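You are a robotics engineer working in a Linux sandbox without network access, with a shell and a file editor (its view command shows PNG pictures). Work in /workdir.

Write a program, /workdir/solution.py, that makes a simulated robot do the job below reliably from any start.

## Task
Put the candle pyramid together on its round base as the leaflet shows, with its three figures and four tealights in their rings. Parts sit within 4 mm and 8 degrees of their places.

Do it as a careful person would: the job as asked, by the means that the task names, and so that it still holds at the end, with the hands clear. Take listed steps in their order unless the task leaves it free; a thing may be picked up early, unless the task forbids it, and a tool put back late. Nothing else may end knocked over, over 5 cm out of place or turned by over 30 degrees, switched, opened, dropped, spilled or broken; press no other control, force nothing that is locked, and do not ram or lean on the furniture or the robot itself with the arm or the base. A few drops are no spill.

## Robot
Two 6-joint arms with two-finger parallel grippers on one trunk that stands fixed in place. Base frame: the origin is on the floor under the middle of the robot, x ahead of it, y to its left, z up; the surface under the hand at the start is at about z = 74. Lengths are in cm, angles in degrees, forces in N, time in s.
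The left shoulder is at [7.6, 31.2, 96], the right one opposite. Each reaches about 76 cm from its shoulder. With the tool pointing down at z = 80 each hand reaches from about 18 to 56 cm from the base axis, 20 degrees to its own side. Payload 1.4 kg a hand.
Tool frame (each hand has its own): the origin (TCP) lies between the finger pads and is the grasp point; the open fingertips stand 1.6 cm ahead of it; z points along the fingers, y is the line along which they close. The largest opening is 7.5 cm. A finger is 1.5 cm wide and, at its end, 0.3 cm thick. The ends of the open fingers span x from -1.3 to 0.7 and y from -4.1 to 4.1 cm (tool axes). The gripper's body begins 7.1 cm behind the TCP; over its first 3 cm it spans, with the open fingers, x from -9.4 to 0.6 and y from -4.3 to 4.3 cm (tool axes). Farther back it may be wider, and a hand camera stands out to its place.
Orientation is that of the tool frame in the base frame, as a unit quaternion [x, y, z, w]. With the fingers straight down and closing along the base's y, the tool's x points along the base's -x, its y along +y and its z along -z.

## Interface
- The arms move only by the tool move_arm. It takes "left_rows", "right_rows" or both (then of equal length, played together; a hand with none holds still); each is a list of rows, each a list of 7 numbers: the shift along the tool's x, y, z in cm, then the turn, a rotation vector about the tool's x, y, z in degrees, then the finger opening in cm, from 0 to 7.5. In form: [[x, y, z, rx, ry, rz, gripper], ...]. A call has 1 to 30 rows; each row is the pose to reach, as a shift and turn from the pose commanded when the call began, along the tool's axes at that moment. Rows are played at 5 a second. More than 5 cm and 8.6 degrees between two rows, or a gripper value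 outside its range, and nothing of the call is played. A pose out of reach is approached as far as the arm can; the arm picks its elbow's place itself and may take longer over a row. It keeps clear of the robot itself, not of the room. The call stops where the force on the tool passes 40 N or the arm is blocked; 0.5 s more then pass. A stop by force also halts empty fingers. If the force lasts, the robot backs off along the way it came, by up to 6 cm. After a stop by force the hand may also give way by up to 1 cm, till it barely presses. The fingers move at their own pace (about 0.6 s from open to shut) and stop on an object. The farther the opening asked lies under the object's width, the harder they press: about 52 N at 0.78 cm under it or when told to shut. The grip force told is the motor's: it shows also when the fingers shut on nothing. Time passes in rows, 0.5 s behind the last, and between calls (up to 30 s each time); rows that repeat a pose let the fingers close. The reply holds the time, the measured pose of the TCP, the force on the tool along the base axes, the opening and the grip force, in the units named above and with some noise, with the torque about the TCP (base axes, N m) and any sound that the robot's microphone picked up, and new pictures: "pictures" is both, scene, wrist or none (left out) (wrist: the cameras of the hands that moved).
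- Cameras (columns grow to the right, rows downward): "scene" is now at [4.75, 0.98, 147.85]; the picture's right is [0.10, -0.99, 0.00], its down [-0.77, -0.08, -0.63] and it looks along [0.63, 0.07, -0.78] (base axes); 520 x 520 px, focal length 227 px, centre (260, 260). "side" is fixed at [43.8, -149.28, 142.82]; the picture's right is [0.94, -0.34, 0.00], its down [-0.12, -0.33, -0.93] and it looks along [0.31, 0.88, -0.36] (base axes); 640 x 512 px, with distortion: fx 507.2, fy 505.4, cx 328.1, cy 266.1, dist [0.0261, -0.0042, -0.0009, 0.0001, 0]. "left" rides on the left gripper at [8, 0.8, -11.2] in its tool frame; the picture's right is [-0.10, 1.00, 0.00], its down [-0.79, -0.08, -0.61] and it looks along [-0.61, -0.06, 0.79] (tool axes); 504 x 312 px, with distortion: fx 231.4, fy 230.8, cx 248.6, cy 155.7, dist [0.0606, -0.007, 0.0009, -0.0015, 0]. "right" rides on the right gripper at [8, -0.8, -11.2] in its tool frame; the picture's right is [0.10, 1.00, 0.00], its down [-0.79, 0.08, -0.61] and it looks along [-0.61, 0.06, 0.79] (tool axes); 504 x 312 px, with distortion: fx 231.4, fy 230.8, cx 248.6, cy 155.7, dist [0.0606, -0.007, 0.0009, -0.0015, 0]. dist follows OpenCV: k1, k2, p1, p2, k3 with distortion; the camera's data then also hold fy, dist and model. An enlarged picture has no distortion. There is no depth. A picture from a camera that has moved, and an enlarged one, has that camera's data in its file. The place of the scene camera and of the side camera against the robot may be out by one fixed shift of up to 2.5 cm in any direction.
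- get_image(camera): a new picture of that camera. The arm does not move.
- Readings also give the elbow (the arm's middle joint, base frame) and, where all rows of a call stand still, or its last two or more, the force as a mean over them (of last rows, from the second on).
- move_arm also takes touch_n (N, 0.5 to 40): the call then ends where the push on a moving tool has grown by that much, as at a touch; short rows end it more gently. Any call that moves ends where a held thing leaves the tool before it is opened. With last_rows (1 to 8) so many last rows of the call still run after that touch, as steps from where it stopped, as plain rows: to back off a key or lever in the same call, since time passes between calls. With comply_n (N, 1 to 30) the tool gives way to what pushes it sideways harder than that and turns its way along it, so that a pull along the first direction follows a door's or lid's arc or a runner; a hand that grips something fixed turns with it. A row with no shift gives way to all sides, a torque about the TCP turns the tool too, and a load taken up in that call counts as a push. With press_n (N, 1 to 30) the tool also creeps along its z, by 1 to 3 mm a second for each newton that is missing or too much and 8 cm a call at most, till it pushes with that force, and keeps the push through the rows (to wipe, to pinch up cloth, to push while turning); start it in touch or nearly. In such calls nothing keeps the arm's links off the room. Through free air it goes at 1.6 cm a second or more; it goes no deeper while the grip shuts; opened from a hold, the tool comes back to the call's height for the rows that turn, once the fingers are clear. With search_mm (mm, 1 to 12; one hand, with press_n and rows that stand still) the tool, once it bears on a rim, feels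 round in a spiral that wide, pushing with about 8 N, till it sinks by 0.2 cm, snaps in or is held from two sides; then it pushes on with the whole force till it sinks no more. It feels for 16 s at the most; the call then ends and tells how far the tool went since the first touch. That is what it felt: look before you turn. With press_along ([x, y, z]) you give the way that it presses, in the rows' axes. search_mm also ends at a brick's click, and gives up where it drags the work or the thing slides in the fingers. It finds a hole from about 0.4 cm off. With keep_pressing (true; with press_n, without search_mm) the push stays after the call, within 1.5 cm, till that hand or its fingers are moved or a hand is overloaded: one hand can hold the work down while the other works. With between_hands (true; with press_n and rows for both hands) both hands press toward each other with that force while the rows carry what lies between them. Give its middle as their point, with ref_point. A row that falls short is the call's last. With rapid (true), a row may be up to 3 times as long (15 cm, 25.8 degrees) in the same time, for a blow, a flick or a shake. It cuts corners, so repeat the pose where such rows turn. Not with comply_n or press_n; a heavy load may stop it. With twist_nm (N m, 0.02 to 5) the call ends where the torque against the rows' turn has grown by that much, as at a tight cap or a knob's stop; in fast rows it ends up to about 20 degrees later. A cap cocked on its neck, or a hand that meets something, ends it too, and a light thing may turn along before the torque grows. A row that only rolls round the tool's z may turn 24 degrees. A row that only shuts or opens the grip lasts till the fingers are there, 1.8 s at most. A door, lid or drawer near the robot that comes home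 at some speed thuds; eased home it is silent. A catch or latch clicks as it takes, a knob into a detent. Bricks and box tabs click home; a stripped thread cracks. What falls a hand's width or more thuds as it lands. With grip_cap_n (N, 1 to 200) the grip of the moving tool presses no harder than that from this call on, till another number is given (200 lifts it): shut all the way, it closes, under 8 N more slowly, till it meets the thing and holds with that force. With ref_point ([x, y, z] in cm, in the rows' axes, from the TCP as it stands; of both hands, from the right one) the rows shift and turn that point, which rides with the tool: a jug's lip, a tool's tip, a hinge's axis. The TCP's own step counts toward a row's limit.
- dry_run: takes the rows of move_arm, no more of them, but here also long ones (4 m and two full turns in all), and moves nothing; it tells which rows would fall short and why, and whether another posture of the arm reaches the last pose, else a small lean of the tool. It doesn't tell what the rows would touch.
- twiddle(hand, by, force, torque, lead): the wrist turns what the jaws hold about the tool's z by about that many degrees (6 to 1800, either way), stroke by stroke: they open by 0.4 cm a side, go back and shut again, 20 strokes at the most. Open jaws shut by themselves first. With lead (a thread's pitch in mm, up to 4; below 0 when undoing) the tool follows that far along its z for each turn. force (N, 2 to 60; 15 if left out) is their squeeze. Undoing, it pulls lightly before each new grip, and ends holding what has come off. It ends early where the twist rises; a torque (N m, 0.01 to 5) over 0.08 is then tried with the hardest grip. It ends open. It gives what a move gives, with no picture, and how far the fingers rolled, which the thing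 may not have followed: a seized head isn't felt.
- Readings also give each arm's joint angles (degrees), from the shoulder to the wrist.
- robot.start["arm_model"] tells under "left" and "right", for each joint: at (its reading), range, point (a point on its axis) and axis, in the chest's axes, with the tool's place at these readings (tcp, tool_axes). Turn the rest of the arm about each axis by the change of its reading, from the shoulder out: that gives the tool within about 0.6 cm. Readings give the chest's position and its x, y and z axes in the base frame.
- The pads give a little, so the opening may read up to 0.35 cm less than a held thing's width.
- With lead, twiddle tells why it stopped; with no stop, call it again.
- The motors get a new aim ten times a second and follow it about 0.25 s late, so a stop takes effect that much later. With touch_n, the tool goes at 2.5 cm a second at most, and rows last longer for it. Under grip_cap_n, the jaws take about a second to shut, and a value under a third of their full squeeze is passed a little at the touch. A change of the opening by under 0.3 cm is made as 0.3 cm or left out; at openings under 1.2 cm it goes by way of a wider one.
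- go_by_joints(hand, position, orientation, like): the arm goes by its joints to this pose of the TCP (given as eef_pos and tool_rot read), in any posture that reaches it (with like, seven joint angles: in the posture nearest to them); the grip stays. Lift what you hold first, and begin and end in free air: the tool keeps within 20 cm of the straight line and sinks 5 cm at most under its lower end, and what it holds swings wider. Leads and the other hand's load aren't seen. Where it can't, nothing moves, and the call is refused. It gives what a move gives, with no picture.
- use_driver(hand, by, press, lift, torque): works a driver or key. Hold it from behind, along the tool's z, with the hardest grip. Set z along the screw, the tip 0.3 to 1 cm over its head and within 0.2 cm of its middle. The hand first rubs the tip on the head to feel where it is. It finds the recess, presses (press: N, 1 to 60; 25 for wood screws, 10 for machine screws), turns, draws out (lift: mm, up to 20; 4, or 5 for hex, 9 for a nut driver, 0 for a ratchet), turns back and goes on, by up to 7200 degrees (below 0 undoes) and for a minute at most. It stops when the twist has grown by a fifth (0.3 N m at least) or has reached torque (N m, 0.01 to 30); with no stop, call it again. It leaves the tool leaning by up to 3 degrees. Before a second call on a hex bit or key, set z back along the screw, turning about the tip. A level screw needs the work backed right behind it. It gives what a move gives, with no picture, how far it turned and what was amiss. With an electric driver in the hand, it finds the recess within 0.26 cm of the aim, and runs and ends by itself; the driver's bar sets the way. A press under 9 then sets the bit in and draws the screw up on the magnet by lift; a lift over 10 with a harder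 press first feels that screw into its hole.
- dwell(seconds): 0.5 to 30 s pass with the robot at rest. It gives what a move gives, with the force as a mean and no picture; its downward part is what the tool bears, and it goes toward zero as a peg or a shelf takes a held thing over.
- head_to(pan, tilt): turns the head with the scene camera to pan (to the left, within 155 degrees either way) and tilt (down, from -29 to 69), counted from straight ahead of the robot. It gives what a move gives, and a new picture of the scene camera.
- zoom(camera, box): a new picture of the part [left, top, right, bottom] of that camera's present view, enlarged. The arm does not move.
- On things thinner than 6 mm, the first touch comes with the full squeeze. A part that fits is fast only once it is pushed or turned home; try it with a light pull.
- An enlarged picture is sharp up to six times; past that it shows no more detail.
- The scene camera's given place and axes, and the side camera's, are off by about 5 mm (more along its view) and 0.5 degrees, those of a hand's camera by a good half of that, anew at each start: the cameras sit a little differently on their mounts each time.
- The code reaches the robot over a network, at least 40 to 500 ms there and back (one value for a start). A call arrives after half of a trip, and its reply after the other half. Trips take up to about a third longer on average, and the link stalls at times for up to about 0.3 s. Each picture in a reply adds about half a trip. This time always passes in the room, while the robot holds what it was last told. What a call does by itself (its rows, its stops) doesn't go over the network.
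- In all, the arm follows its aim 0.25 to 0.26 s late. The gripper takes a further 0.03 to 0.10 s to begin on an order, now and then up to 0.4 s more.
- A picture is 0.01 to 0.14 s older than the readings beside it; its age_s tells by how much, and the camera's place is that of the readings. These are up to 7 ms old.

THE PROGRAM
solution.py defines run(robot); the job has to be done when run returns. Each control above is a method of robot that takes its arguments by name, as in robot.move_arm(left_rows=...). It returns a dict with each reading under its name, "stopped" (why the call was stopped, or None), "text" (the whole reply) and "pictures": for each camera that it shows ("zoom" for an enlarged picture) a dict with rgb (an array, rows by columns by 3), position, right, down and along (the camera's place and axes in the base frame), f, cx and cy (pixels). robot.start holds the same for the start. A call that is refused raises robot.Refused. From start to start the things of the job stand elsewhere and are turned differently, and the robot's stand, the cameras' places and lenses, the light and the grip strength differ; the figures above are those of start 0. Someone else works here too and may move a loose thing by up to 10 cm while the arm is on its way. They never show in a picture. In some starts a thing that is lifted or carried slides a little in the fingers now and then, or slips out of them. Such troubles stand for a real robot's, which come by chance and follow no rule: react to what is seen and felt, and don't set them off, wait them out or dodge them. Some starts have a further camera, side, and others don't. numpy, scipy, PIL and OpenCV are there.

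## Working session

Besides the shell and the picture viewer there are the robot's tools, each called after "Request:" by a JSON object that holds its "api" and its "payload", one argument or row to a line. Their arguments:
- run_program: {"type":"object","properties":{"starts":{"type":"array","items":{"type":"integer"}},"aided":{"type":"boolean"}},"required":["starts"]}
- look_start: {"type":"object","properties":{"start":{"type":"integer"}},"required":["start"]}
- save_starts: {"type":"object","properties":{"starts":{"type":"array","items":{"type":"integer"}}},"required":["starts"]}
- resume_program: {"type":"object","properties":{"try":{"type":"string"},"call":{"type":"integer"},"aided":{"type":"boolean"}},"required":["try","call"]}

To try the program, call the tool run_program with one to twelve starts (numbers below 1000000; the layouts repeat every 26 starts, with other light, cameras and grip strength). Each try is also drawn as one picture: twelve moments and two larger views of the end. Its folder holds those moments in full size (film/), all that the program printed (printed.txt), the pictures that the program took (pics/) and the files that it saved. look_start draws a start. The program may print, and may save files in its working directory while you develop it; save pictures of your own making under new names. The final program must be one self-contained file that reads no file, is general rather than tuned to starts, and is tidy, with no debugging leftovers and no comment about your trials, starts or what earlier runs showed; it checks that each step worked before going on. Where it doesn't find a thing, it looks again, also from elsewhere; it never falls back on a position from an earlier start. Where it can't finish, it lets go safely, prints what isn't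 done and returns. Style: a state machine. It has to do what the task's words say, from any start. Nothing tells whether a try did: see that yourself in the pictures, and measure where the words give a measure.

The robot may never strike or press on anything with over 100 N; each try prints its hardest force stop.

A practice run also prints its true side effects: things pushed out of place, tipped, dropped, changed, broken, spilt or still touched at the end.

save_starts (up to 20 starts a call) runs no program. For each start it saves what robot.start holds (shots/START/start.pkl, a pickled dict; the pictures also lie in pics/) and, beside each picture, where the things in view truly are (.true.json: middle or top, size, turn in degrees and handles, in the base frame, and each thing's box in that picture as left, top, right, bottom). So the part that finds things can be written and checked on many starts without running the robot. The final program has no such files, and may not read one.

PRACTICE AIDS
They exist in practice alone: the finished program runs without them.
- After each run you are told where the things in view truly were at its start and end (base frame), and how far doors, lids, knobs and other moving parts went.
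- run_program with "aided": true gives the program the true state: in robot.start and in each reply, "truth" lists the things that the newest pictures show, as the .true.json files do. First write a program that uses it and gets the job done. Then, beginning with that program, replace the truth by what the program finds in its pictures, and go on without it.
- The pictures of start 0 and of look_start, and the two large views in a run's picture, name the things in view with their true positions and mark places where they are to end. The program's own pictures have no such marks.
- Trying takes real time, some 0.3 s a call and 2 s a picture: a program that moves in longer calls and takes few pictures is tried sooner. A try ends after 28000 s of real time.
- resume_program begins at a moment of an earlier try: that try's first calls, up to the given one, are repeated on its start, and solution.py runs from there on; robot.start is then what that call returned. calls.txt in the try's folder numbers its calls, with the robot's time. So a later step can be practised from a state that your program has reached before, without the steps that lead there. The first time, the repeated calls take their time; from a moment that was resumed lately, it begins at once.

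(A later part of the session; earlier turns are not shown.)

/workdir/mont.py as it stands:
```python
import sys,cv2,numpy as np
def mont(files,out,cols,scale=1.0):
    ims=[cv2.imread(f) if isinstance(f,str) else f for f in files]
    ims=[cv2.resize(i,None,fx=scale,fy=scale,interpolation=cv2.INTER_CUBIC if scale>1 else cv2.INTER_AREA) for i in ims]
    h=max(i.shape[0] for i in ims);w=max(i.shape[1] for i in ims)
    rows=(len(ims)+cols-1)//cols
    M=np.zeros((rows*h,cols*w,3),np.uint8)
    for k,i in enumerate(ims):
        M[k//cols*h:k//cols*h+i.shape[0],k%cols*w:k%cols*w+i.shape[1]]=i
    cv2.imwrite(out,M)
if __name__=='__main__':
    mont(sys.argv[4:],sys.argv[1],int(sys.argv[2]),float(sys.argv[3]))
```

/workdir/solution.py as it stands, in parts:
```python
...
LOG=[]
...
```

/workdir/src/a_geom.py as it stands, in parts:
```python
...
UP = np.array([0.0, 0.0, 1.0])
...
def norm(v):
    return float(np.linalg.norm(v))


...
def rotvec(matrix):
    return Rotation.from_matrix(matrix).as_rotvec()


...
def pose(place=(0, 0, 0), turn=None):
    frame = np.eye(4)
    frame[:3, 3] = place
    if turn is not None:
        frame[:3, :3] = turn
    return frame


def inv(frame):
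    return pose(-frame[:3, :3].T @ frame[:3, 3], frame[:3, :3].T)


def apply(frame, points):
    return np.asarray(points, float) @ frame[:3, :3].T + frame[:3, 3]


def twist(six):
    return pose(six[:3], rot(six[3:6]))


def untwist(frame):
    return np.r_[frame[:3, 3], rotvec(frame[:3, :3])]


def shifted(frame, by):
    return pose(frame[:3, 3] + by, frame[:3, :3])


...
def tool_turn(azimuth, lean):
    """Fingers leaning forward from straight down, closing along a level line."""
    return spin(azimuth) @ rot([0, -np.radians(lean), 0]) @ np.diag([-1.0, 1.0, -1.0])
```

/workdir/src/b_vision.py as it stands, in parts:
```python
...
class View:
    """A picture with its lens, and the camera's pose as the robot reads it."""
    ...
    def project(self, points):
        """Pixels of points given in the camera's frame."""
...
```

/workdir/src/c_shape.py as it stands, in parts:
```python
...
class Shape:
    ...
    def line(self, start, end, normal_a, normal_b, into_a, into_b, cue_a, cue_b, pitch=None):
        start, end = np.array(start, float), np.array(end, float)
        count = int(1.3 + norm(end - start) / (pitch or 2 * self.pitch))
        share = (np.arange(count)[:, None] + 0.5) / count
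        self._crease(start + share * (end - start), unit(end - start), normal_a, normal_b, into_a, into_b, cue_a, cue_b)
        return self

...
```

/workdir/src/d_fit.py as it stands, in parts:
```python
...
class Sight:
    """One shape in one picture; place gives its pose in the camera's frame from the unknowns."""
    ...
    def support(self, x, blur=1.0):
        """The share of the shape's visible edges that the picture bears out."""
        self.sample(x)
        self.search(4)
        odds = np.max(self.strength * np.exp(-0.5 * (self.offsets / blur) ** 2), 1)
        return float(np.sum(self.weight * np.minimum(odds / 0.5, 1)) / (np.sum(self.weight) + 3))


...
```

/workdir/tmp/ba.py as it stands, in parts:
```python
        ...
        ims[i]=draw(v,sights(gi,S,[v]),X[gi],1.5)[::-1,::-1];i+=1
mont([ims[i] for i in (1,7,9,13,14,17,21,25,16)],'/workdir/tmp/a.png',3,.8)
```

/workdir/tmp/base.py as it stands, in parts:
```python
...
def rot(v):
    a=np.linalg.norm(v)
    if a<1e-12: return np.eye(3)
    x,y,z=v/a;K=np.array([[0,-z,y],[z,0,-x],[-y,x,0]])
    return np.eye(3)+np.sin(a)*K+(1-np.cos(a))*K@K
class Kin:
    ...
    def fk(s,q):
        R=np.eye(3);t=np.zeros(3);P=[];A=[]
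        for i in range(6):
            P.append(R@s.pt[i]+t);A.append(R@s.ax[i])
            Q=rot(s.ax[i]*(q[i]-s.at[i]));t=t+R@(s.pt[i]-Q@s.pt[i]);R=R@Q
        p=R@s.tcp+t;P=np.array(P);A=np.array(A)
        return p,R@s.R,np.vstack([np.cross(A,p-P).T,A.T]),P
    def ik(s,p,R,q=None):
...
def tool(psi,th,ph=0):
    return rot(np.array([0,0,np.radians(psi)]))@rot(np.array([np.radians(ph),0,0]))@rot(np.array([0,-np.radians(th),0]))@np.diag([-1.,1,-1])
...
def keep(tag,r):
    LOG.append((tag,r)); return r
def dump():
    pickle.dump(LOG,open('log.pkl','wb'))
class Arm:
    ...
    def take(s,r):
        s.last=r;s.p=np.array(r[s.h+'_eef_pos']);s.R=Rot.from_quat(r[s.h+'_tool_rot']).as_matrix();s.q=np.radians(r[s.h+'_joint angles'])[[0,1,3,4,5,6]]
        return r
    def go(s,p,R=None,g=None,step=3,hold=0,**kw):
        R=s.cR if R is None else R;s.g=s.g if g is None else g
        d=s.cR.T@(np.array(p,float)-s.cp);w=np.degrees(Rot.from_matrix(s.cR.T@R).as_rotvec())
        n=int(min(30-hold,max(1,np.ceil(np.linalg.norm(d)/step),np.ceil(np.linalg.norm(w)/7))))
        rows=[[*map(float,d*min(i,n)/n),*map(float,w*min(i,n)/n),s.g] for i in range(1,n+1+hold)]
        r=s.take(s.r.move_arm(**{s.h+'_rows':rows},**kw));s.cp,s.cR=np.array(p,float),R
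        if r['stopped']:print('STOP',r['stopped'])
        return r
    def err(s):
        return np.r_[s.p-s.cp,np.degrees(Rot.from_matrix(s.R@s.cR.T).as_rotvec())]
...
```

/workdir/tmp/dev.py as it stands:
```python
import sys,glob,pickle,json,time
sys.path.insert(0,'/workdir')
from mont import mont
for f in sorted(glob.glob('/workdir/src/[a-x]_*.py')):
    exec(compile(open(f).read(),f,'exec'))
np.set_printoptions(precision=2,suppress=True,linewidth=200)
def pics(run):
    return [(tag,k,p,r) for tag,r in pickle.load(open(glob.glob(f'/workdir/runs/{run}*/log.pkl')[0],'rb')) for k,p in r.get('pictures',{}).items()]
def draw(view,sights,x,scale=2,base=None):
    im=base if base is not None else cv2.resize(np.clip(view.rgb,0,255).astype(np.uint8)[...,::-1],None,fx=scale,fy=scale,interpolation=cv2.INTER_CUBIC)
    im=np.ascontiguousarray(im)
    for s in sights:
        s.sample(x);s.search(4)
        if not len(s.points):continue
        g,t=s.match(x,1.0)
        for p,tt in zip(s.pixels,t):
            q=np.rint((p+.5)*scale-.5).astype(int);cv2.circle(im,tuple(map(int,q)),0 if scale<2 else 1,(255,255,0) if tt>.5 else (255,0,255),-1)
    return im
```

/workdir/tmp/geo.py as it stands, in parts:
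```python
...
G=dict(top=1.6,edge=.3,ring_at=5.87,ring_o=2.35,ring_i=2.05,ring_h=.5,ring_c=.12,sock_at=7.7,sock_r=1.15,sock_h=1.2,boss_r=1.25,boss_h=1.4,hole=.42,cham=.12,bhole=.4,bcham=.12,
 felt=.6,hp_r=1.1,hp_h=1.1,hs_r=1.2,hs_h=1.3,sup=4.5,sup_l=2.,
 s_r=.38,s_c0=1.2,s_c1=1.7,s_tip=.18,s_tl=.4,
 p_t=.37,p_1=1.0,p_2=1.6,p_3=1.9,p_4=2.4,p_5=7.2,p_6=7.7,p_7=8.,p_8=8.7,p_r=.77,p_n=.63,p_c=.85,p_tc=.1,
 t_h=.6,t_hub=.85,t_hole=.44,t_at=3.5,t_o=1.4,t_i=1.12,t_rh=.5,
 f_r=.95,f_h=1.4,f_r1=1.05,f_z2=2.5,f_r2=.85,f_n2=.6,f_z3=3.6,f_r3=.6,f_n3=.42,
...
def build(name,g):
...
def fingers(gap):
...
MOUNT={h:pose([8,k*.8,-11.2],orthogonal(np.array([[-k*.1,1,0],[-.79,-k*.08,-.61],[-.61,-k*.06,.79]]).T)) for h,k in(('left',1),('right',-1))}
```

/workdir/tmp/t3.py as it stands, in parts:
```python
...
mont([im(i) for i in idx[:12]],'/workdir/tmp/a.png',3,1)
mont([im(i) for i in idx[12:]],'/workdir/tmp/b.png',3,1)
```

```bash
cd /workdir
cat tmp/base.py > solution.py; cat >> solution.py <<'E'
def run(robot):
    L=Arm(robot,'left');t0=time.time()
    L.go([45,15,95],tool(-20,20))
    p,R=np.array([50,7,83.]),tool(-25,35)
    L.take(robot.go_by_joints(hand='left',position=list(p+[0,0,3]),orientation=list(Rot.from_matrix(R).as_quat())));L.cp,L.cR=p+[0,0,3],R;print('gbj',L.err(),L.last['clock'])
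    L.go(p)
    q0=L.k.ik(p,R,L.q)[0];print(np.degrees(q0))
    def rowsq(qs,**kw):
        rows=[]
        for q in qs:
            a,B,_,_=L.k.fk(q);rows.append([*map(float,L.cR.T@(a-L.cp)),*map(float,np.degrees(Rot.from_matrix(L.cR.T@B).as_rotvec())),7.5])
        r=L.take(robot.move_arm(left_rows=rows,**kw));L.cp,L.cR=a,B;r['qc']=qs[-1];return r
    sg=np.array([1,1,1,-1,1,1.])
    for n,a in enumerate(list(np.arange(0,1.55,.15))+list(np.arange(1.35,-1.55,-.15))+list(np.arange(-1.35,.8,.15))):
        r=keep('ramp',rowsq([q0+np.radians(a)*sg],pictures='wrist' if n%2==0 else 'none'))
        print('%5.2f'%a,np.degrees(L.q-q0)*sg,L.p)
    for amp,rep in((1.2,1),(1.2,2),(.9,1),(1.5,1),(1.2,1),(1.2,2)):
        rowsq([q0+np.radians(np.random.uniform(-1.5,1.5,6))]*2)
        n=24//rep
        r=keep('dither',rowsq([q0+np.radians(amp*(1-i/n)*(-1)**i)*sg for i in range(n) for _ in range(rep)]+[q0],pictures='wrist'))
        print('dither',amp,rep,np.degrees(L.q-q0),L.err(),r['clock'])
    print(time.time()-t0)
    dump()
E
```

```text
(no output)
```

Request:
{"api": "run_program", "payload": {
  "starts": [0]
}}

```text
start 0: the program ran to its end; ended at 83 s after 61 calls; force stops 0; side effects: none; picture: runs/005_start0/film.png
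truly, at the start (base frame, cm): round pyramid base middle [51.5, 7.0, 75.5], turned -90.0 degrees; pyramid spindle middle [60.0, 24.0, 81.7], turned -90.0 degrees; turned pyramid pillar middle [54.0, 24.0, 79.9], turned -90.0 degrees; turned pyramid pillar middle [48.0, 24.0, 79.9], turned -90.0 degrees; red cross beam middle [66.3, 32.0, 76.2], turned -90.0 degrees; white pyramid turntable middle [55.7, 36.5, 76.7], turned -90.0 degrees; turned snowman figure middle [43.3, 34.5, 77.6], turned -90.0 degrees; turned fir figure middle [35.5, 39.4, 76.6], turned -69.0 degrees; turned fir figure middle [43.3, 29.0, 77.6], turned -90.0 degrees; wooden fan wheel middle [61.5, -25.6, 77.6], turned -56.0 degrees; red pyramid tealight middle [43.0, -10.8, 75.8], turned -90.0 degrees; red pyramid tealight middle [44.0, -20.0, 75.8], turned -2.0 degrees; red pyramid tealight middle [46.3, -32.2, 74.8], turned -39.0 degrees; red pyramid tealight middle [53.7, -10.5, 75.8], turned -90.0 degrees; fan wheel board middle [54.5, -18.0, 75.2], turned -90.0 degrees; pillar board middle [54.5, 32.0, 75.2], turned -90.0 degrees
truly, at the end (base frame, cm): round pyramid base middle [41.9, 7.4, 75.5], turned -90.0 degrees; pyramid spindle middle [60.0, 24.0, 81.7], turned -90.0 degrees; turned pyramid pillar middle [54.0, 24.0, 79.9], turned -90.0 degrees; turned pyramid pillar middle [48.0, 24.0, 79.9], turned -90.0 degrees; red cross beam middle [66.3, 32.0, 76.2], turned -90.0 degrees; white pyramid turntable middle [55.7, 36.5, 76.7], turned -90.0 degrees; turned snowman figure middle [43.3, 34.5, 77.6], turned -90.0 degrees; turned fir figure middle [35.5, 39.4, 76.6], turned -69.0 degrees; turned fir figure middle [43.3, 29.0, 77.6], turned -90.0 degrees; wooden fan wheel middle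 [61.5, -25.6, 77.6], turned -56.0 degrees; red pyramid tealight middle [43.0, -10.8, 75.8], turned -90.0 degrees; red pyramid tealight middle [44.0, -20.0, 75.8], turned -2.0 degrees; red pyramid tealight middle [46.3, -32.2, 74.8], turned -39.0 degrees; red pyramid tealight middle [53.7, -10.5, 75.8], turned -90.0 degrees; pillar board middle [54.5, 32.0, 75.2], turned -90.0 degrees; fan wheel board middle [54.5, -18.0, 75.2], turned -90.0 degrees
 1.08] [49.44  6.7  81.87]
 0.60 [0.75 1.07 0.2  0.3  0.91 0.98] [49.54  6.72 82.02]
 0.45 [0.45 0.87 0.4  0.6  0.61 0.58] [49.68  6.82 82.17]
 0.30 [0.45 0.87 0.3  0.4  0.61 0.58] [49.7   6.9  82.18]
 0.15 [ 0.35  0.87 -0.1  -0.    0.61  0.48] [49.8   6.87 82.39]
 0.00 [ 0.05  0.47 -0.1  -0.    0.31  0.08] [49.97  7.   82.72]
-0.15 [ 0.05  0.37 -0.1  -0.1   0.31 -0.02] [49.96  7.05 82.74]
-0.30 [-0.15  0.27 -0.2  -0.5   0.21 -0.12] [50.    7.17 82.88]
-0.45 [-0.35  0.07 -0.4  -0.4  -0.39 -0.42] [50.17  7.14 83.11]
-0.60 [-0.55 -0.03 -0.4  -0.5  -0.49 -0.42] [50.25  7.3  83.17]
-0.75 [-0.65 -0.03 -1.1  -0.9  -0.49 -0.52] [50.49  7.2  83.49]
-0.90 [-0.85 -0.43 -0.9  -0.8  -0.89 -0.92] [50.52  7.32 83.72]
-1.05 [-1.05 -0.43 -0.9  -0.9  -0.99 -1.02] [50.59  7.49 83.71]
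-1.20 [-1.15 -0.73 -1.   -1.   -0.89 -1.02] [50.67  7.52 83.97]
-1.35 [-1.15 -0.73 -1.4  -1.5  -0.89 -1.02] [50.74  7.52 84.13]
-1.50 [-1.55 -1.03 -1.5  -1.6  -1.29 -1.52] [50.95  7.77 84.4 ]
-1.35 [-1.45 -1.03 -1.5  -1.6  -1.29 -1.52] [50.89  7.68 84.4 ]
-1.20 [-1.35 -1.03 -1.2  -1.3  -1.19 -1.52] [50.83  7.6  84.32]
-1.05 [-1.05 -1.03 -1.1  -1.2  -1.09 -1.32] [50.7   7.48 84.27]
-0.90 [-1.15 -1.03 -1.   -1.2  -1.19 -1.42] [50.66  7.49 84.18]
-0.75 [-0.85 -0.93 -1.   -1.2  -0.79 -0.82] [50.57  7.31 84.18]
-0.60 [-0.85 -0.93 -0.7  -0.8  -0.89 -0.82] [50.52  7.33 84.04]
-0.45 [-0.65 -0.73 -0.5  -0.7  -0.79 -0.72] [50.34  7.27 83.75]
-0.30 [-0.45 -0.73 -0.5  -0.7  -0.69 -0.62] [50.26  7.13 83.74]
-0.15 [-0.25 -0.73 -0.2  -0.4  -0.59 -0.52] [50.17  6.99 83.65]
-0.00 [-0.05 -0.33 -0.1  -0.3  -0.39 -0.12] [50.    6.98 83.31]
 0.15 [-0.05 -0.13 -0.1  -0.2  -0.39 -0.12] [49.98  6.99 83.14]
 0.30 [ 0.15 -0.03  0.1   0.1  -0.29 -0.02] [49.92  6.83 82.95]
 0.45 [ 0.35 -0.03  0.4   0.3   0.21  0.18] [49.81  6.84 82.84]
 0.60 [0.45 0.07 0.8  0.7  0.31 0.28] [49.69  6.82 82.65]
 0.75 [0.45 0.47 0.7  0.5  0.51 0.68] [49.56  6.87 82.34]
dither 1.2 1 [ 0.05  0.17 -0.    0.1   0.11  0.08] [-0.05  0.01 -0.12  0.04  0.2   0.06] 49.7
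dither 1.2 2 [-0.05 -0.03 -0.1  -0.1  -0.09  0.18] [ 0.07 -0.03  0.07 -0.29 -0.1   0.1 ] 56.4
dither 0.9 1 [-0.15  0.07  0.1  -0.1  -0.09 -0.22] [ 0.03  0.1  -0.1   0.04  0.05 -0.07] 63.0
dither 1.5 1 [ 0.05  0.17 -0.1  -0.2   0.11 -0.02] [ 0.09 -0.05 -0.    0.08 -0.29 -0.01] 69.7
dither 1.2 1 [-0.35 -0.13 -0.1   0.   -0.09 -0.22] [ 0.17  0.23  0.12 -0.04 -0.16  0.06] 76.3
dither 1.2 2 [ 0.05 -0.03 -0.    0.1   0.11 -0.22] [ 0.    0.02  0.07  0.16 -0.09 -0.13] 83.0
56.938732862472534
```

```bash
cd /workdir; head -30 runs/005*/printed.txt
```

```text
gbj [ 0.03  0.08 -0.04 -0.06 -0.04 -0.2 ] 4.2
[27.95 35.73 97.   12.3  91.69  2.42]
 0.00 [ 0.05 -0.03 -0.6  -0.4  -0.19 -0.22] [50.13  6.83 83.28]
 0.15 [ 0.15 -0.03 -0.1   0.1  -0.19 -0.12] [50.04  6.79 83.14]
 0.30 [ 0.15  0.37 -0.3  -0.2   0.01  0.08] [49.96  6.84 82.82]
 0.45 [ 0.25  0.37 -0.1  -0.    0.01  0.18] [49.86  6.78 82.76]
 0.60 [0.35 0.37 0.3  0.4  0.11 0.28] [49.73  6.82 82.56]
 0.75 [0.65 0.47 1.1  0.9  0.71 0.68] [49.45  6.8  82.21]
 0.90 [0.85 0.37 1.1  1.   0.71 0.78] [49.44  6.7  82.24]
 1.05 [0.95 0.67 1.2  1.3  0.81 0.88] [49.35  6.63 82.04]
 1.20 [0.95 1.07 1.   1.   0.81 0.88] [49.29  6.61 81.76]
 1.35 [1.15 1.07 1.   1.1  0.81 0.98] [49.2   6.45 81.73]
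 1.50 [1.35 1.17 1.5  1.4  1.41 1.18] [49.02  6.5  81.5 ]
 1.35 [1.35 1.17 1.4  1.4  1.31 1.18] [49.04  6.53 81.5 ]
 1.20 [1.25 1.17 1.4  1.4  1.21 1.08] [49.1   6.63 81.52]
 1.05 [1.15 1.17 1.   1.   1.21 1.08] [49.3   6.62 81.71]
 0.90 [0.85 1.07 0.6  0.8  0.81 1.08] [49.46  6.62 81.89]
 0.75 [0.85 1.07 0.6  0.7  0.91 1.08] [49.44  6.7  81.87]
 0.60 [0.75 1.07 0.2  0.3  0.91 0.98] [49.54  6.72 82.02]
 0.45 [0.45 0.87 0.4  0.6  0.61 0.58] [49.68  6.82 82.17]
 0.30 [0.45 0.87 0.3  0.4  0.61 0.58] [49.7   6.9  82.18]
 0.15 [ 0.35  0.87 -0.1  -0.    0.61  0.48] [49.8   6.87 82.39]
 0.00 [ 0.05  0.47 -0.1  -0.    0.31  0.08] [49.97  7.   82.72]
-0.15 [ 0.05  0.37 -0.1  -0.1   0.31 -0.02] [49.96  7.05 82.74]
-0.30 [-0.15  0.27 -0.2  -0.5   0.21 -0.12] [50.    7.17 82.88]
-0.45 [-0.35  0.07 -0.4  -0.4  -0.39 -0.42] [50.17  7.14 83.11]
-0.60 [-0.55 -0.03 -0.4  -0.5  -0.49 -0.42] [50.25  7.3  83.17]
-0.75 [-0.65 -0.03 -1.1  -0.9  -0.49 -0.52] [50.49  7.2  83.49]
-0.90 [-0.85 -0.43 -0.9  -0.8  -0.89 -0.92] [50.52  7.32 83.72]
-1.05 [-1.05 -0.43 -0.9  -0.9  -0.99 -1.02] [50.59  7.49 83.71]
```

```bash
cd /workdir; cat > tmp/t5.py <<'E'
exec(open('/workdir/tmp/geo.py').read())
G.update(json.load(open('/workdir/tmp/G.json')))
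P=pics('005');S=build('base',G);F=fingers(7.5);B1=build('board',G);B2=build('pboard',G)
x=np.zeros(6);x[3:]=np.radians([1.4,-.9,.7])
for tag,k,p,r in P:
    v=View(p);bl=[(F,lambda x:inv(MOUNT['left']))]
    ss=[Sight(v,s,lambda x,T=T:twist(x)@inv(v.read)@T,bl) for s,T in((S,pose([41.9,7.4,74])),(B1,pose([54.5,-18,74])),(B2,pose([54.5,32,74])))]
    s0=Sight(v,S,lambda x:twist(x)@inv(v.read)@pose([51.5,7,74]),bl)
    x,C=fit(ss,x,lambda x:x/[2,2,2,.1,.1,.1],(3,2,1.2,.8,.8))
    T=v.read@inv(twist(x));tcp=np.array(r['left_eef_pos'])
    print(r['clock'],'%.2f %.2f'%(s0.support(x),ss[0].support(x)),tcp,apply(T@inv(v.read),tcp)-tcp,np.degrees(rotvec(T[:3,:3]@v.read[:3,:3].T)),np.degrees(r['qc'][0]).round(2))
E
python3 tmp/t5.py
```

```text
5.8 0.07 0.86 [50.13  6.83 83.28] [-0.62  0.35  0.34] [-1.16 -0.62  0.89] 27.95
7.5 0.07 0.88 [49.96  6.84 82.82] [0.16 0.37 0.38] [-1.13 -0.68  1.07] 28.25
9.1 0.07 0.86 [49.73  6.82 82.56] [0.17 0.39 0.37] [-1.06 -0.63  1.06] 28.55
10.9 0.07 0.86 [49.44  6.7  82.24] [0.18 0.39 0.38] [-1.1  -0.67  1.05] 28.85
12.5 0.07 0.86 [49.29  6.61 81.76] [0.16 0.37 0.34] [-1.05 -0.67  1.06] 29.15
14.2 0.08 0.88 [49.02  6.5  81.5 ] [0.19 0.41 0.33] [-1.07 -0.6   1.04] 29.45
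15.8 0.08 0.87 [49.1   6.63 81.52] [0.11 0.26 0.35] [-1.02 -0.65  0.95] 29.15
17.5 0.07 0.87 [49.46  6.62 81.89] [0.05 0.2  0.32] [-0.92 -0.65  0.88] 28.85
19.1 0.07 0.87 [49.54  6.72 82.02] [0.07 0.17 0.31] [-1.   -0.66  0.91] 28.55
20.8 0.07 0.86 [49.7   6.9  82.18] [0.06 0.17 0.34] [-0.99 -0.65  0.88] 28.25
22.4 0.07 0.86 [49.97  7.   82.72] [0.05 0.2  0.33] [-1.   -0.67  0.92] 27.95
24.1 0.07 0.87 [50.    7.17 82.88] [0.04 0.15 0.32] [-1.   -0.64  0.9 ] 27.65
25.8 0.07 0.87 [50.25  7.3  83.17] [0.06 0.22 0.32] [-1.03 -0.63  0.89] 27.35
27.4 0.08 0.89 [50.52  7.32 83.72] [0.05 0.18 0.33] [-1.03 -0.71  0.92] 27.05
29.1 0.07 0.87 [50.67  7.52 83.97] [0.06 0.16 0.36] [-1.05 -0.7   0.86] 26.75
30.7 0.07 0.89 [50.95  7.77 84.4 ] [0.06 0.18 0.32] [-1.03 -0.65  0.89] 26.45
32.4 0.07 0.88 [50.83  7.6  84.32] [0.13 0.35 0.35] [-1.02 -0.61  1.02] 26.75
34.0 0.07 0.88 [50.66  7.49 84.18] [0.14 0.4  0.37] [-1.06 -0.65  1.05] 27.05
35.7 0.07 0.87 [50.52  7.33 84.04] [0.15 0.39 0.38] [-1.1  -0.66  1.06] 27.35
37.3 0.08 0.88 [50.26  7.13 83.74] [0.18 0.4  0.37] [-1.13 -0.65  1.05] 27.65
39.0 0.07 0.90 [50.    6.98 83.31] [0.15 0.4  0.38] [-1.11 -0.67  1.05] 27.95
40.6 0.07 0.87 [49.92  6.83 82.95] [0.17 0.39 0.39] [-1.13 -0.68  1.07] 28.25
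42.3 0.07 0.86 [49.69  6.82 82.65] [0.18 0.39 0.37] [-1.08 -0.64  1.05] 28.55
49.7 0.07 0.89 [49.95  7.01 82.88] [0.09 0.24 0.33] [-1.06 -0.63  0.94] 27.95
56.4 0.07 0.87 [50.07  6.97 83.07] [0.09 0.25 0.36] [-1.07 -0.68  0.96] 27.95
63.0 0.07 0.89 [50.03  7.1  82.9 ] [0.14 0.34 0.35] [-1.04 -0.65  1.03] 27.95
69.7 0.07 0.87 [50.09  6.95 83.  ] [0.11 0.28 0.36] [-1.05 -0.65  0.97] 27.95
76.3 0.07 0.86 [50.17  7.23 83.12] [0.06 0.22 0.4 ] [-1.04 -0.69  0.94] 27.95
83.0 0.07 0.86 [50.    7.02 83.07] [0.08 0.24 0.37] [-1.07 -0.7   0.95] 27.95
```

```bash
cd /workdir
cat tmp/base.py > solution.py; cat >> solution.py <<'E'
def run(robot):
    L,R=Arm(robot,'left'),Arm(robot,'right')
    R.go([20,-20,85],tool(0,0))
    side=robot.start['pictures']['side']
    def shot(tag):
        keep(tag,L.go(L.cp));keep(tag,robot.zoom(camera='side',box=box(L.p+[0,0,10])))
    def box(p):
        c=np.array([side['right'],side['down'],side['along']])@(np.array(p)-side['position']);u=side['f']*c[:2]/c[2]+[side['cx'],side['cy']]
        return [float(u[0]-62),float(u[1]-50),float(u[0]+62),float(u[1]+50)]
    L.go([42,20,100],tool(0,0,-14));shot('xz')
    L.go([42,25,100],tool(90,14));shot('yz')
    L.go(L.cp,g=2,hold=3);shot('yz2')
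    for g in (7.5,5,3,1,0):
        L.go([30,40,85],tool(0,0),g=g,hold=4)
        keep('gap',L.go(L.cp,pictures='wrist'));print(L.last['left_finger_gap'])
    T=rot(np.array([0,np.radians(-28),0]))@tool(-90,5)
    L.go([52,34,95],tool(-45,10),g=3.3)
    L.go([60,33,90],T)
    p=np.array([66.3,33,76.25])-T@[-.3,0,1.15]-[.1,.3,.4]
    print(np.degrees(L.k.ik(p,T,L.q)[0]),L.k.ik(p,T,L.q)[1])
    L.go(p-3*T[:,2]);L.go(p-1.2*T[:,2]);print(L.err())
    keep('pre',L.go(L.cp-L.err()[:3],pictures='wrist'));print(L.p-p)
    keep('at',L.go(L.cp+1.2*T[:,2],step=.3,pictures='wrist'));print(L.p-p)
    r=keep('g',L.go(L.cp,g=0,hold=6,pictures='both'));print(r['left_finger_gap'],r['left_grasp_force'],[t for t in r['truth'] if 'beam' in t['name']])
    r=keep('up',L.go(L.cp+[-1,0,3],step=.5,pictures='both'));print(r['left_finger_gap'],r['left_grasp_force'],[t for t in r['truth'] if 'beam' in t['name']])
    L.go([62,34,92])
    r=keep('up',L.go([51.5,7,92],pictures='both'));print(r['left_finger_gap'],r['left_grasp_force'],[t for t in r['truth'] if 'beam' in t['name']],L.err())
    robot.dwell(seconds=20)
    r=keep('up',L.go(L.cp,pictures='both'));print(r['left_finger_gap'],r['left_grasp_force'],[t for t in r['truth'] if 'beam' in t['name']])
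    dump()
E
```

```text
(no output)
```

Request:
{"api": "run_program", "payload": {
  "starts": [0],
  "aided": true
}}

```text
start 0: the program ran to its end; ended at 68 s after 32 calls; force stops 0; side effects: cp beam is still touched; picture: runs/006_start0/film.png
truly, at the start (base frame, cm): round pyramid base middle [51.5, 7.0, 75.5], turned -90.0 degrees; pyramid spindle middle [60.0, 24.0, 81.7], turned -90.0 degrees; turned pyramid pillar middle [54.0, 24.0, 79.9], turned -90.0 degrees; turned pyramid pillar middle [48.0, 24.0, 79.9], turned -90.0 degrees; red cross beam middle [66.3, 32.0, 76.2], turned -90.0 degrees; white pyramid turntable middle [55.7, 36.5, 76.7], turned -90.0 degrees; turned snowman figure middle [43.3, 34.5, 77.6], turned -90.0 degrees; turned fir figure middle [35.5, 39.4, 76.6], turned -69.0 degrees; turned fir figure middle [43.3, 29.0, 77.6], turned -90.0 degrees; wooden fan wheel middle [61.5, -25.6, 77.6], turned -56.0 degrees; red pyramid tealight middle [43.0, -10.8, 75.8], turned -90.0 degrees; red pyramid tealight middle [44.0, -20.0, 75.8], turned -2.0 degrees; red pyramid tealight middle [46.3, -32.2, 74.8], turned -39.0 degrees; red pyramid tealight middle [53.7, -10.5, 75.8], turned -90.0 degrees; fan wheel board middle [54.5, -18.0, 75.2], turned -90.0 degrees; pillar board middle [54.5, 32.0, 75.2], turned -90.0 degrees
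truly, at the end (base frame, cm): round pyramid base middle [51.5, 7.0, 75.5], turned -90.0 degrees; pyramid spindle middle [60.0, 24.0, 81.7], turned -90.0 degrees; turned pyramid pillar middle [54.0, 24.0, 79.9], turned -90.0 degrees; turned pyramid pillar middle [48.0, 24.0, 79.9], turned -90.0 degrees; red cross beam middle [52.1, 5.6, 90.2], turned -87.0 degrees; white pyramid turntable middle [55.7, 36.5, 76.7], turned -90.0 degrees; turned snowman figure middle [43.3, 34.5, 77.6], turned -90.0 degrees; turned fir figure middle [35.5, 39.4, 76.6], turned -69.0 degrees; turned fir figure middle [43.3, 29.0, 77.6], turned -90.0 degrees; wooden fan wheel middle [61.5, -25.6, 77.6], turned -56.0 degrees; red pyramid tealight middle [43.0, -10.8, 75.8], turned -90.0 degrees; red pyramid tealight middle [44.0, -20.0, 75.8], turned -2.0 degrees; red pyramid tealight middle [46.3, -32.2, 74.8], turned -39.0 degrees; red pyramid tealight middle [53.7, -10.5, 75.8], turned -90.0 degrees; pillar board middle [54.5, 32.0, 75.2], turned -90.0 degrees; fan wheel board middle [54.5, -18.0, 75.2], turned -90.0 degrees
7.5
5.0
3.0
1.01
0.0
[ -0.18  61.48  66.31  24.22  84.91 -90.16] 0.002554409222442571
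[-0.28 -0.    0.02  0.08  0.42 -0.  ]
[-0.39  0.14  1.26]
[0.26 0.19 0.36]
0.78 52.0 [{'name': 'red cross beam', 'centre': [68.1, 32.2, 76.7], 'size': [18.0, 2.4, 0.9], 'yaw': -86.0, 'tilt': 57, 'foot_top_z': [74.8, 78.6]}]
0.78 52.3 [{'name': 'red cross beam', 'centre': [66.0, 32.1, 77.4], 'size': [18.0, 2.4, 0.9], 'yaw': -86.0, 'tilt': 60, 'foot_top_z': [75.5, 79.4]}]
0.78 51.6 [{'name': 'red cross beam', 'centre': [52.1, 5.7, 90.3], 'size': [18.0, 2.4, 0.9], 'yaw': -87.0, 'tilt': 60, 'foot_top_z': [88.4, 92.1]}] [-0.28  0.08  0.26 -0.32  0.06 -0.42]
0.78 51.7 [{'name': 'red cross beam', 'centre': [52.1, 5.6, 90.2], 'size': [18.0, 2.4, 0.9], 'yaw': -87.0, 'tilt': 61, 'foot_top_z': [88.3, 92.1]}]
```

```bash
cd /workdir; cat > tmp/t6.py <<'E'
exec(open('/workdir/tmp/geo.py').read())
LG=pickle.load(open(glob.glob('/workdir/runs/006*/log.pkl')[0],'rb'))
ims=[]
for i in (0,2,4):
    r=LG[i][1];v=View(LG[i+1][1]['pictures']['zoom'])
    T=pose(np.array(r['left_eef_pos'])+[.1,.3,.4],rot(np.radians([-.8,-.9,1.1]))@Rotation.from_quat(r['left_tool_rot']).as_matrix())
    a,b=np.meshgrid(np.arange(-14,12,.04),np.arange(-27,5,.04))
    P=np.stack([a,0*a,b],-1) if i==0 else np.stack([0*a-3,a,b],-1)
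    u=v.project(apply(inv(v.read)@T,P)).astype(np.float32)
    im=np.ascontiguousarray(np.clip(cv2.remap(v.rgb,u,None,cv2.INTER_LINEAR)/255,0,1)[...,::-1]**.6*255).astype(np.uint8)
    for k in range(-14,12,2):cv2.line(im,(25*(k+14),0),(25*(k+14),800),(0,255,255) if k==0 else (200,160,0),1);cv2.putText(im,str(k),(25*(k+14)+2,795),0,.4,(0,0,255),1)
    for k in range(-26,5,2):cv2.line(im,(0,25*(k+27)),(650,25*(k+27)),(0,255,255) if k==0 else (200,160,0),1);cv2.putText(im,str(k),(2,25*(k+27)-2),0,.4,(0,0,255),1)
    ims.append(im)
mont(ims,'/workdir/tmp/a.png',3,.9)
P=pics('006');mont([np.ascontiguousarray(p[2]['rgb'][::-1,::-1,::-1]) for p in P if p[1]=='left'][4:10],'/workdir/tmp/b.png',3,.9)
E
python3 tmp/t6.py
```

```text
(no output)
```

View /workdir/tmp/a.png

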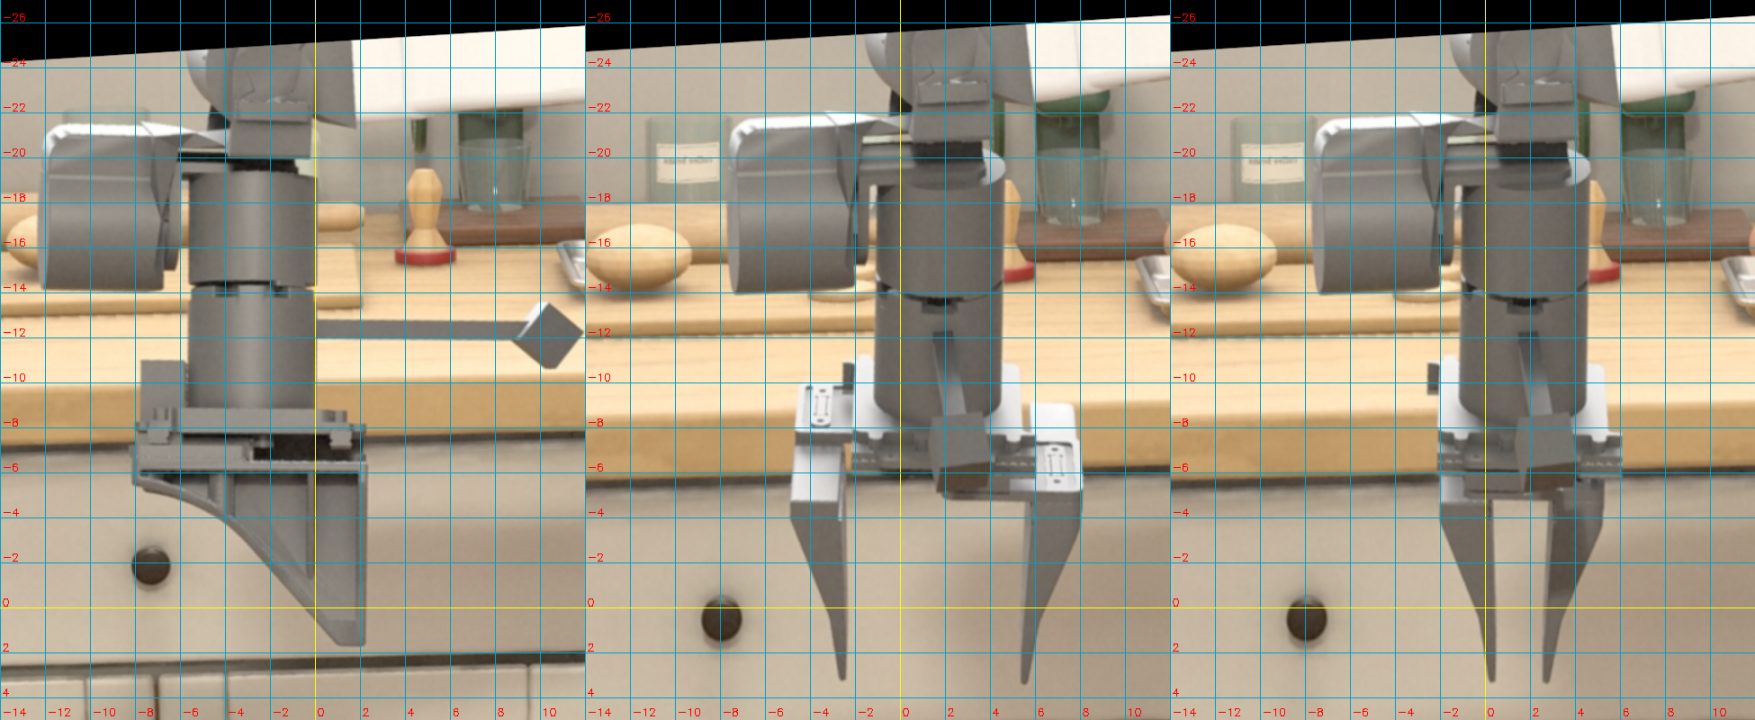

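View /workdir/tmp/b.png

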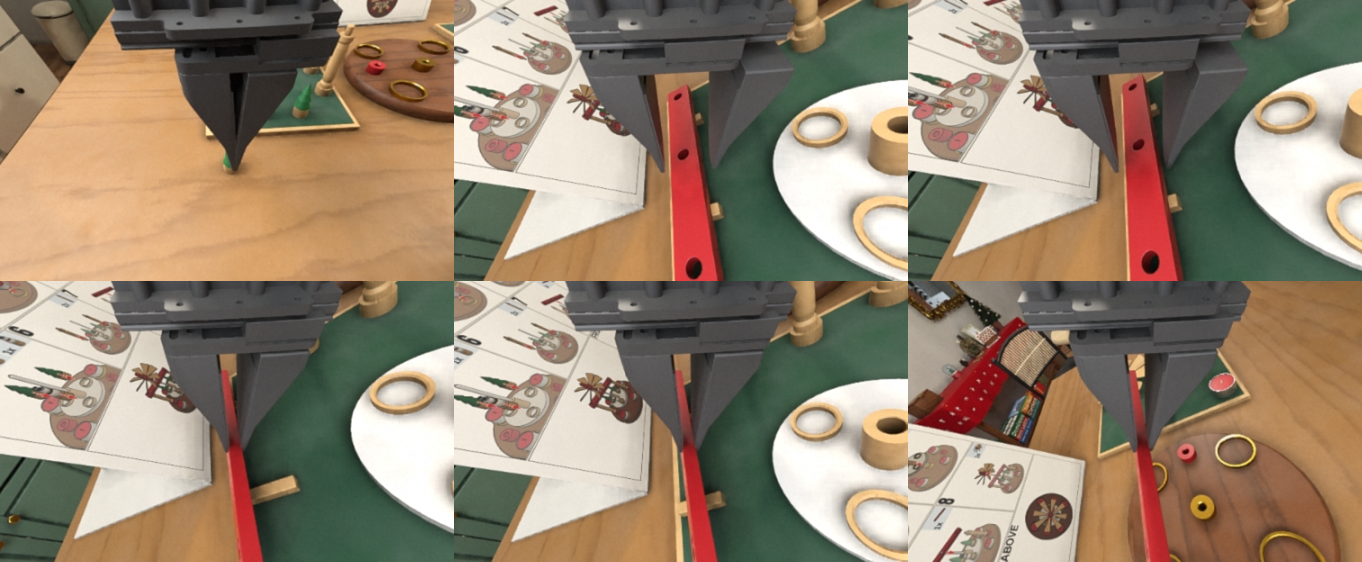

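```bash
cd /workdir
cat > src/g_kin.py <<'E'


# ---------------------------------------------------------------- an arm's joints

SHOULDER_OUT, UPPER_ARM, FOREARM, ELBOW_SET, WRIST_LINK = 2.0, 26.4, 25.22, np.radians(13.76), 7.39
WRIST_IN_TOOL = np.array([-4.41, 0.0, -16.64])
JOINT_LOW = np.radians([-140, -88, 14, -88, -88, -118])
JOINT_HIGH = np.radians([140, 118, 175, 88, 88, 118])


def joints_for(shoulder, tools):
    """Joint angles for tool poses (any leading axes); a pose beyond reach gives a straight elbow."""
    x, z = tools[..., :3, 0], tools[..., :3, 2]
    wrist = tools[..., :3, 3] + tools[..., :3, :3] @ WRIST_IN_TOOL - shoulder
    swivel = np.arctan2(wrist[..., 1], wrist[..., 0])
    cos, sin = np.cos(swivel), np.sin(swivel)
    dip = np.arctan2(-z[..., 2], z[..., 0] * cos + z[..., 1] * sin)
    out = np.hypot(wrist[..., 0], wrist[..., 1]) - SHOULDER_OUT - WRIST_LINK * np.cos(dip)
    rise = wrist[..., 2] + WRIST_LINK * np.sin(dip)
    bend = np.arccos(np.clip((out ** 2 + rise ** 2 - UPPER_ARM ** 2 - FOREARM ** 2) / (2 * UPPER_ARM * FOREARM), -1, 1))
    lift = np.arctan2(out, rise) - np.arctan2(FOREARM * np.sin(bend), UPPER_ARM + FOREARM * np.cos(bend))
    under = -np.stack([cos * np.sin(dip), sin * np.sin(dip), np.cos(dip)], -1)
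    roll = np.arctan2(np.sum(x * np.cross(z, under), -1), np.sum(x * under, -1))
    return np.stack([swivel, lift, bend + ELBOW_SET, dip + np.pi / 2 - lift - bend - ELBOW_SET,
                     np.arcsin(np.clip(z[..., 1] * cos - z[..., 0] * sin, -1, 1)), roll], -1)


def joint_room(joints):
    """Degrees left to the nearest joint limit; a nearly straight elbow counts as a limit."""
    room = np.degrees(np.minimum(joints - JOINT_LOW, JOINT_HIGH - joints))
    room[..., 2] = (room[..., 2] - 12) / 2
    return room.min(-1)


def chain(shoulder, joints):
    """The tool's pose, and each joint's place and axis."""
    frame, places, axes = pose(shoulder), [], []
    for before, axis, turn in (((0, 0, 0), 2, joints[0]), ((SHOULDER_OUT, 0, 0), 1, joints[1] - np.pi / 2),
                               ((UPPER_ARM, 0, 0), 1, joints[2] - ELBOW_SET), ((FOREARM, 0, 0), 1, joints[3] + ELBOW_SET),
                               ((WRIST_LINK, 0, 0), 2, joints[4]), ((0, 0, 0), 0, joints[5])):
        frame = frame @ pose(before, rot(np.eye(3)[axis] * turn))
        places.append(frame[:3, 3])
        axes.append(frame[:3, axis])
    return frame @ pose(turn=rot([0, np.pi / 2, 0])) @ pose(-WRIST_IN_TOOL), np.array(places), np.array(axes)
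E
cat > tmp/t7.py <<'E'
exec(open('/workdir/tmp/dev.py').read())
for s in (0,1,5,7,12):
    e=pickle.load(open(f'/workdir/shots/{s}/start.pkl','rb'))
    for h,k in(('left',1),('right',-1)):
        T=pose(e[h+'_eef_pos'],Rotation.from_quat(e[h+'_tool_rot']).as_matrix());S=np.array([6,30*k,96.])
        q=joints_for(S,T);v=View(e['pictures'][h]);M=inv(T)@v.read
        print(np.degrees(q),e[h+'_joint angles'],np.abs(chain(S,q)[0]-T).max().round(4),M[:3,3],np.degrees(rotvec(M[:3,:3])),v.centre,v.dist[:1])
E
python3 tmp/t7.py
cat src/a_geom.py src/g_kin.py > solution.py; cat >> solution.py <<'E'
import pickle
np.set_printoptions(precision=2,suppress=True,linewidth=200)
def run(robot):
    S=np.array([6,30,96.]);st={};LOG=[]
    def rd(r):
        st['T']=pose(r['left_eef_pos'],Rotation.from_quat(r['left_tool_rot']).as_matrix());return r
    rd(robot.start);st['aim']=st['T']
    def play(Ts,**kw):
        rows=[]
        for T in Ts:
            d=untwist(inv(st['aim'])@T);rows.append([*map(float,d[:3]),*map(float,np.degrees(d[3:])),7.5])
        st['aim']=Ts[-1];return rd(robot.move_arm(left_rows=rows,**kw))
    def go(T):
        A=st['aim'];d=untwist(inv(A)@T);n=int(max(norm(d[:3])/3,norm(d[3:])/.12))+1
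        play([A@twist(d*i/n) for i in range(1,n+1)])
    rng=np.random.default_rng(0)
    for p,az,le in(([46,4,91],-30,35),([52,-5,86],-35,40)):
        go(pose([40,15,98],tool_turn(az,le)));T0=pose(p,tool_turn(az,le));go(T0)
        for mode in range(3):
            E=[];D=[]
            for k in range(6):
                T=shifted(T0,rng.normal(0,.1,3));q=joints_for(S,T);dq=joints_for(S,shifted(T,UP*.8))-q
                side=np.radians([-.6,0,0,0,-1.,-1.]);back=dq.copy();back[1:4]=np.sign(dq[1:4])*np.maximum(np.abs(dq[1:4]),np.radians(1.1))
                F=lambda d:chain(S,q+d)[0]
                if mode==0:path=[F(back+side)]*2+[F(back+side*.5),F(back),F(back*.67),F(back*.33),T]
                if mode==1:path=[F(back+side)]*3+[F((back+side)*.5),T]
                if mode==2:path=[F(np.radians([.4,.8,.6,-.6,.7,.6])*(1-i/20)*(-1)**i) for i in range(10)]+[T]
                play(path);e=st['T'][:3,3]-T[:3,3];eq=np.degrees(joints_for(S,st['T'])-q);a=st['T'][:3,3]
                play([shifted(T,-UP*.15*i) for i in (1,2,3)]);d=st['T'][:3,3]-a
                print(mode,e,eq,d);E.append(e);D.append(d)
            print('==',np.degrees(dq),'sd',np.std(E,0),'desc',np.mean(D,0),np.std(D,0))
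E
```

```text
[ 35.68   4.76 104.42  70.34   1.07  35.46] [-35.7, 4.7, 0.0, 104.5, 70.3, 91.1, -35.5] 0.0 [  8.05   0.76 -11.15] [-28.55 -31.42  91.83] [248.1 155.2] [0.06]
[35.13 23.05 81.45 76.99  0.07 35.02] [35.1, 23.0, 0.0, 81.5, 77.0, 89.9, 35.0] 0.0 [  7.99  -0.67 -11.18] [-30.65 -27.71  81.13] [248.1 155.2] [0.06]
[ 35.84   5.57 103.42  70.72   0.21  35.73] [-35.9, 5.5, 0.0, 103.5, 70.8, 90.3, -35.7] 0.0 [  8.03   0.73 -11.17] [-28.46 -31.24  91.77] [248.1 155.2] [0.06]
[31.6  16.79 84.01 78.66  0.21 31.95] [31.6, 16.8, 0.0, 84.0, 78.6, 89.7, 31.8] 0.0 [  7.95  -0.75 -11.15] [-30.65 -27.65  81.03] [248.1 155.2] [0.06]
[40.43 24.66 80.94 72.77  1.02 40.45] [-40.5, 24.6, 0.0, 81.1, 72.7, 91.0, -40.5] 0.0 [  7.99   0.77 -11.16] [-28.52 -31.42  91.78] [248.1 155.2] [0.06]
[30.24 14.31 92.82 72.6   0.24 30.24] [30.2, 14.3, 0.0, 92.8, 72.6, 89.7, 30.2] 0.0 [  8.06  -0.81 -11.13] [-30.6  -27.61  81.09] [248.1 155.2] [0.06]
[ 28.68   5.71 103.5   71.13   0.58  28.68] [-28.7, 5.7, 0.0, 103.5, 71.1, 90.6, -28.7] 0.0 [  8.03   0.83 -11.15] [-28.41 -31.19  91.78] [248.1 155.2] [0.06]
[-37.8    4.27 100.41  74.86  -0.96 -37.8 ] [-37.8, 4.2, 0.0, 100.4, 74.8, 90.9, -37.8] 0.0 [  7.91  -0.82 -11.15] [-30.59 -27.64  81.1 ] [248.1 155.2] [0.06]
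[ 26.45   6.04 103.33  71.14   0.77  26.44] [-26.5, 6.0, 0.0, 103.4, 71.1, 90.7, -26.6] 0.0 [  8.04   0.85 -11.13] [-28.41 -31.49  91.76] [248.1 155.2] [0.06]
[19.5  18.56 87.49 73.8   0.43 19.61] [19.5, 18.5, 0.0, 87.5, 73.8, 89.6, 19.6] 0.0 [  7.94  -0.91 -11.16] [-30.58 -27.79  81.07] [248.1 155.2] [0.06]
```

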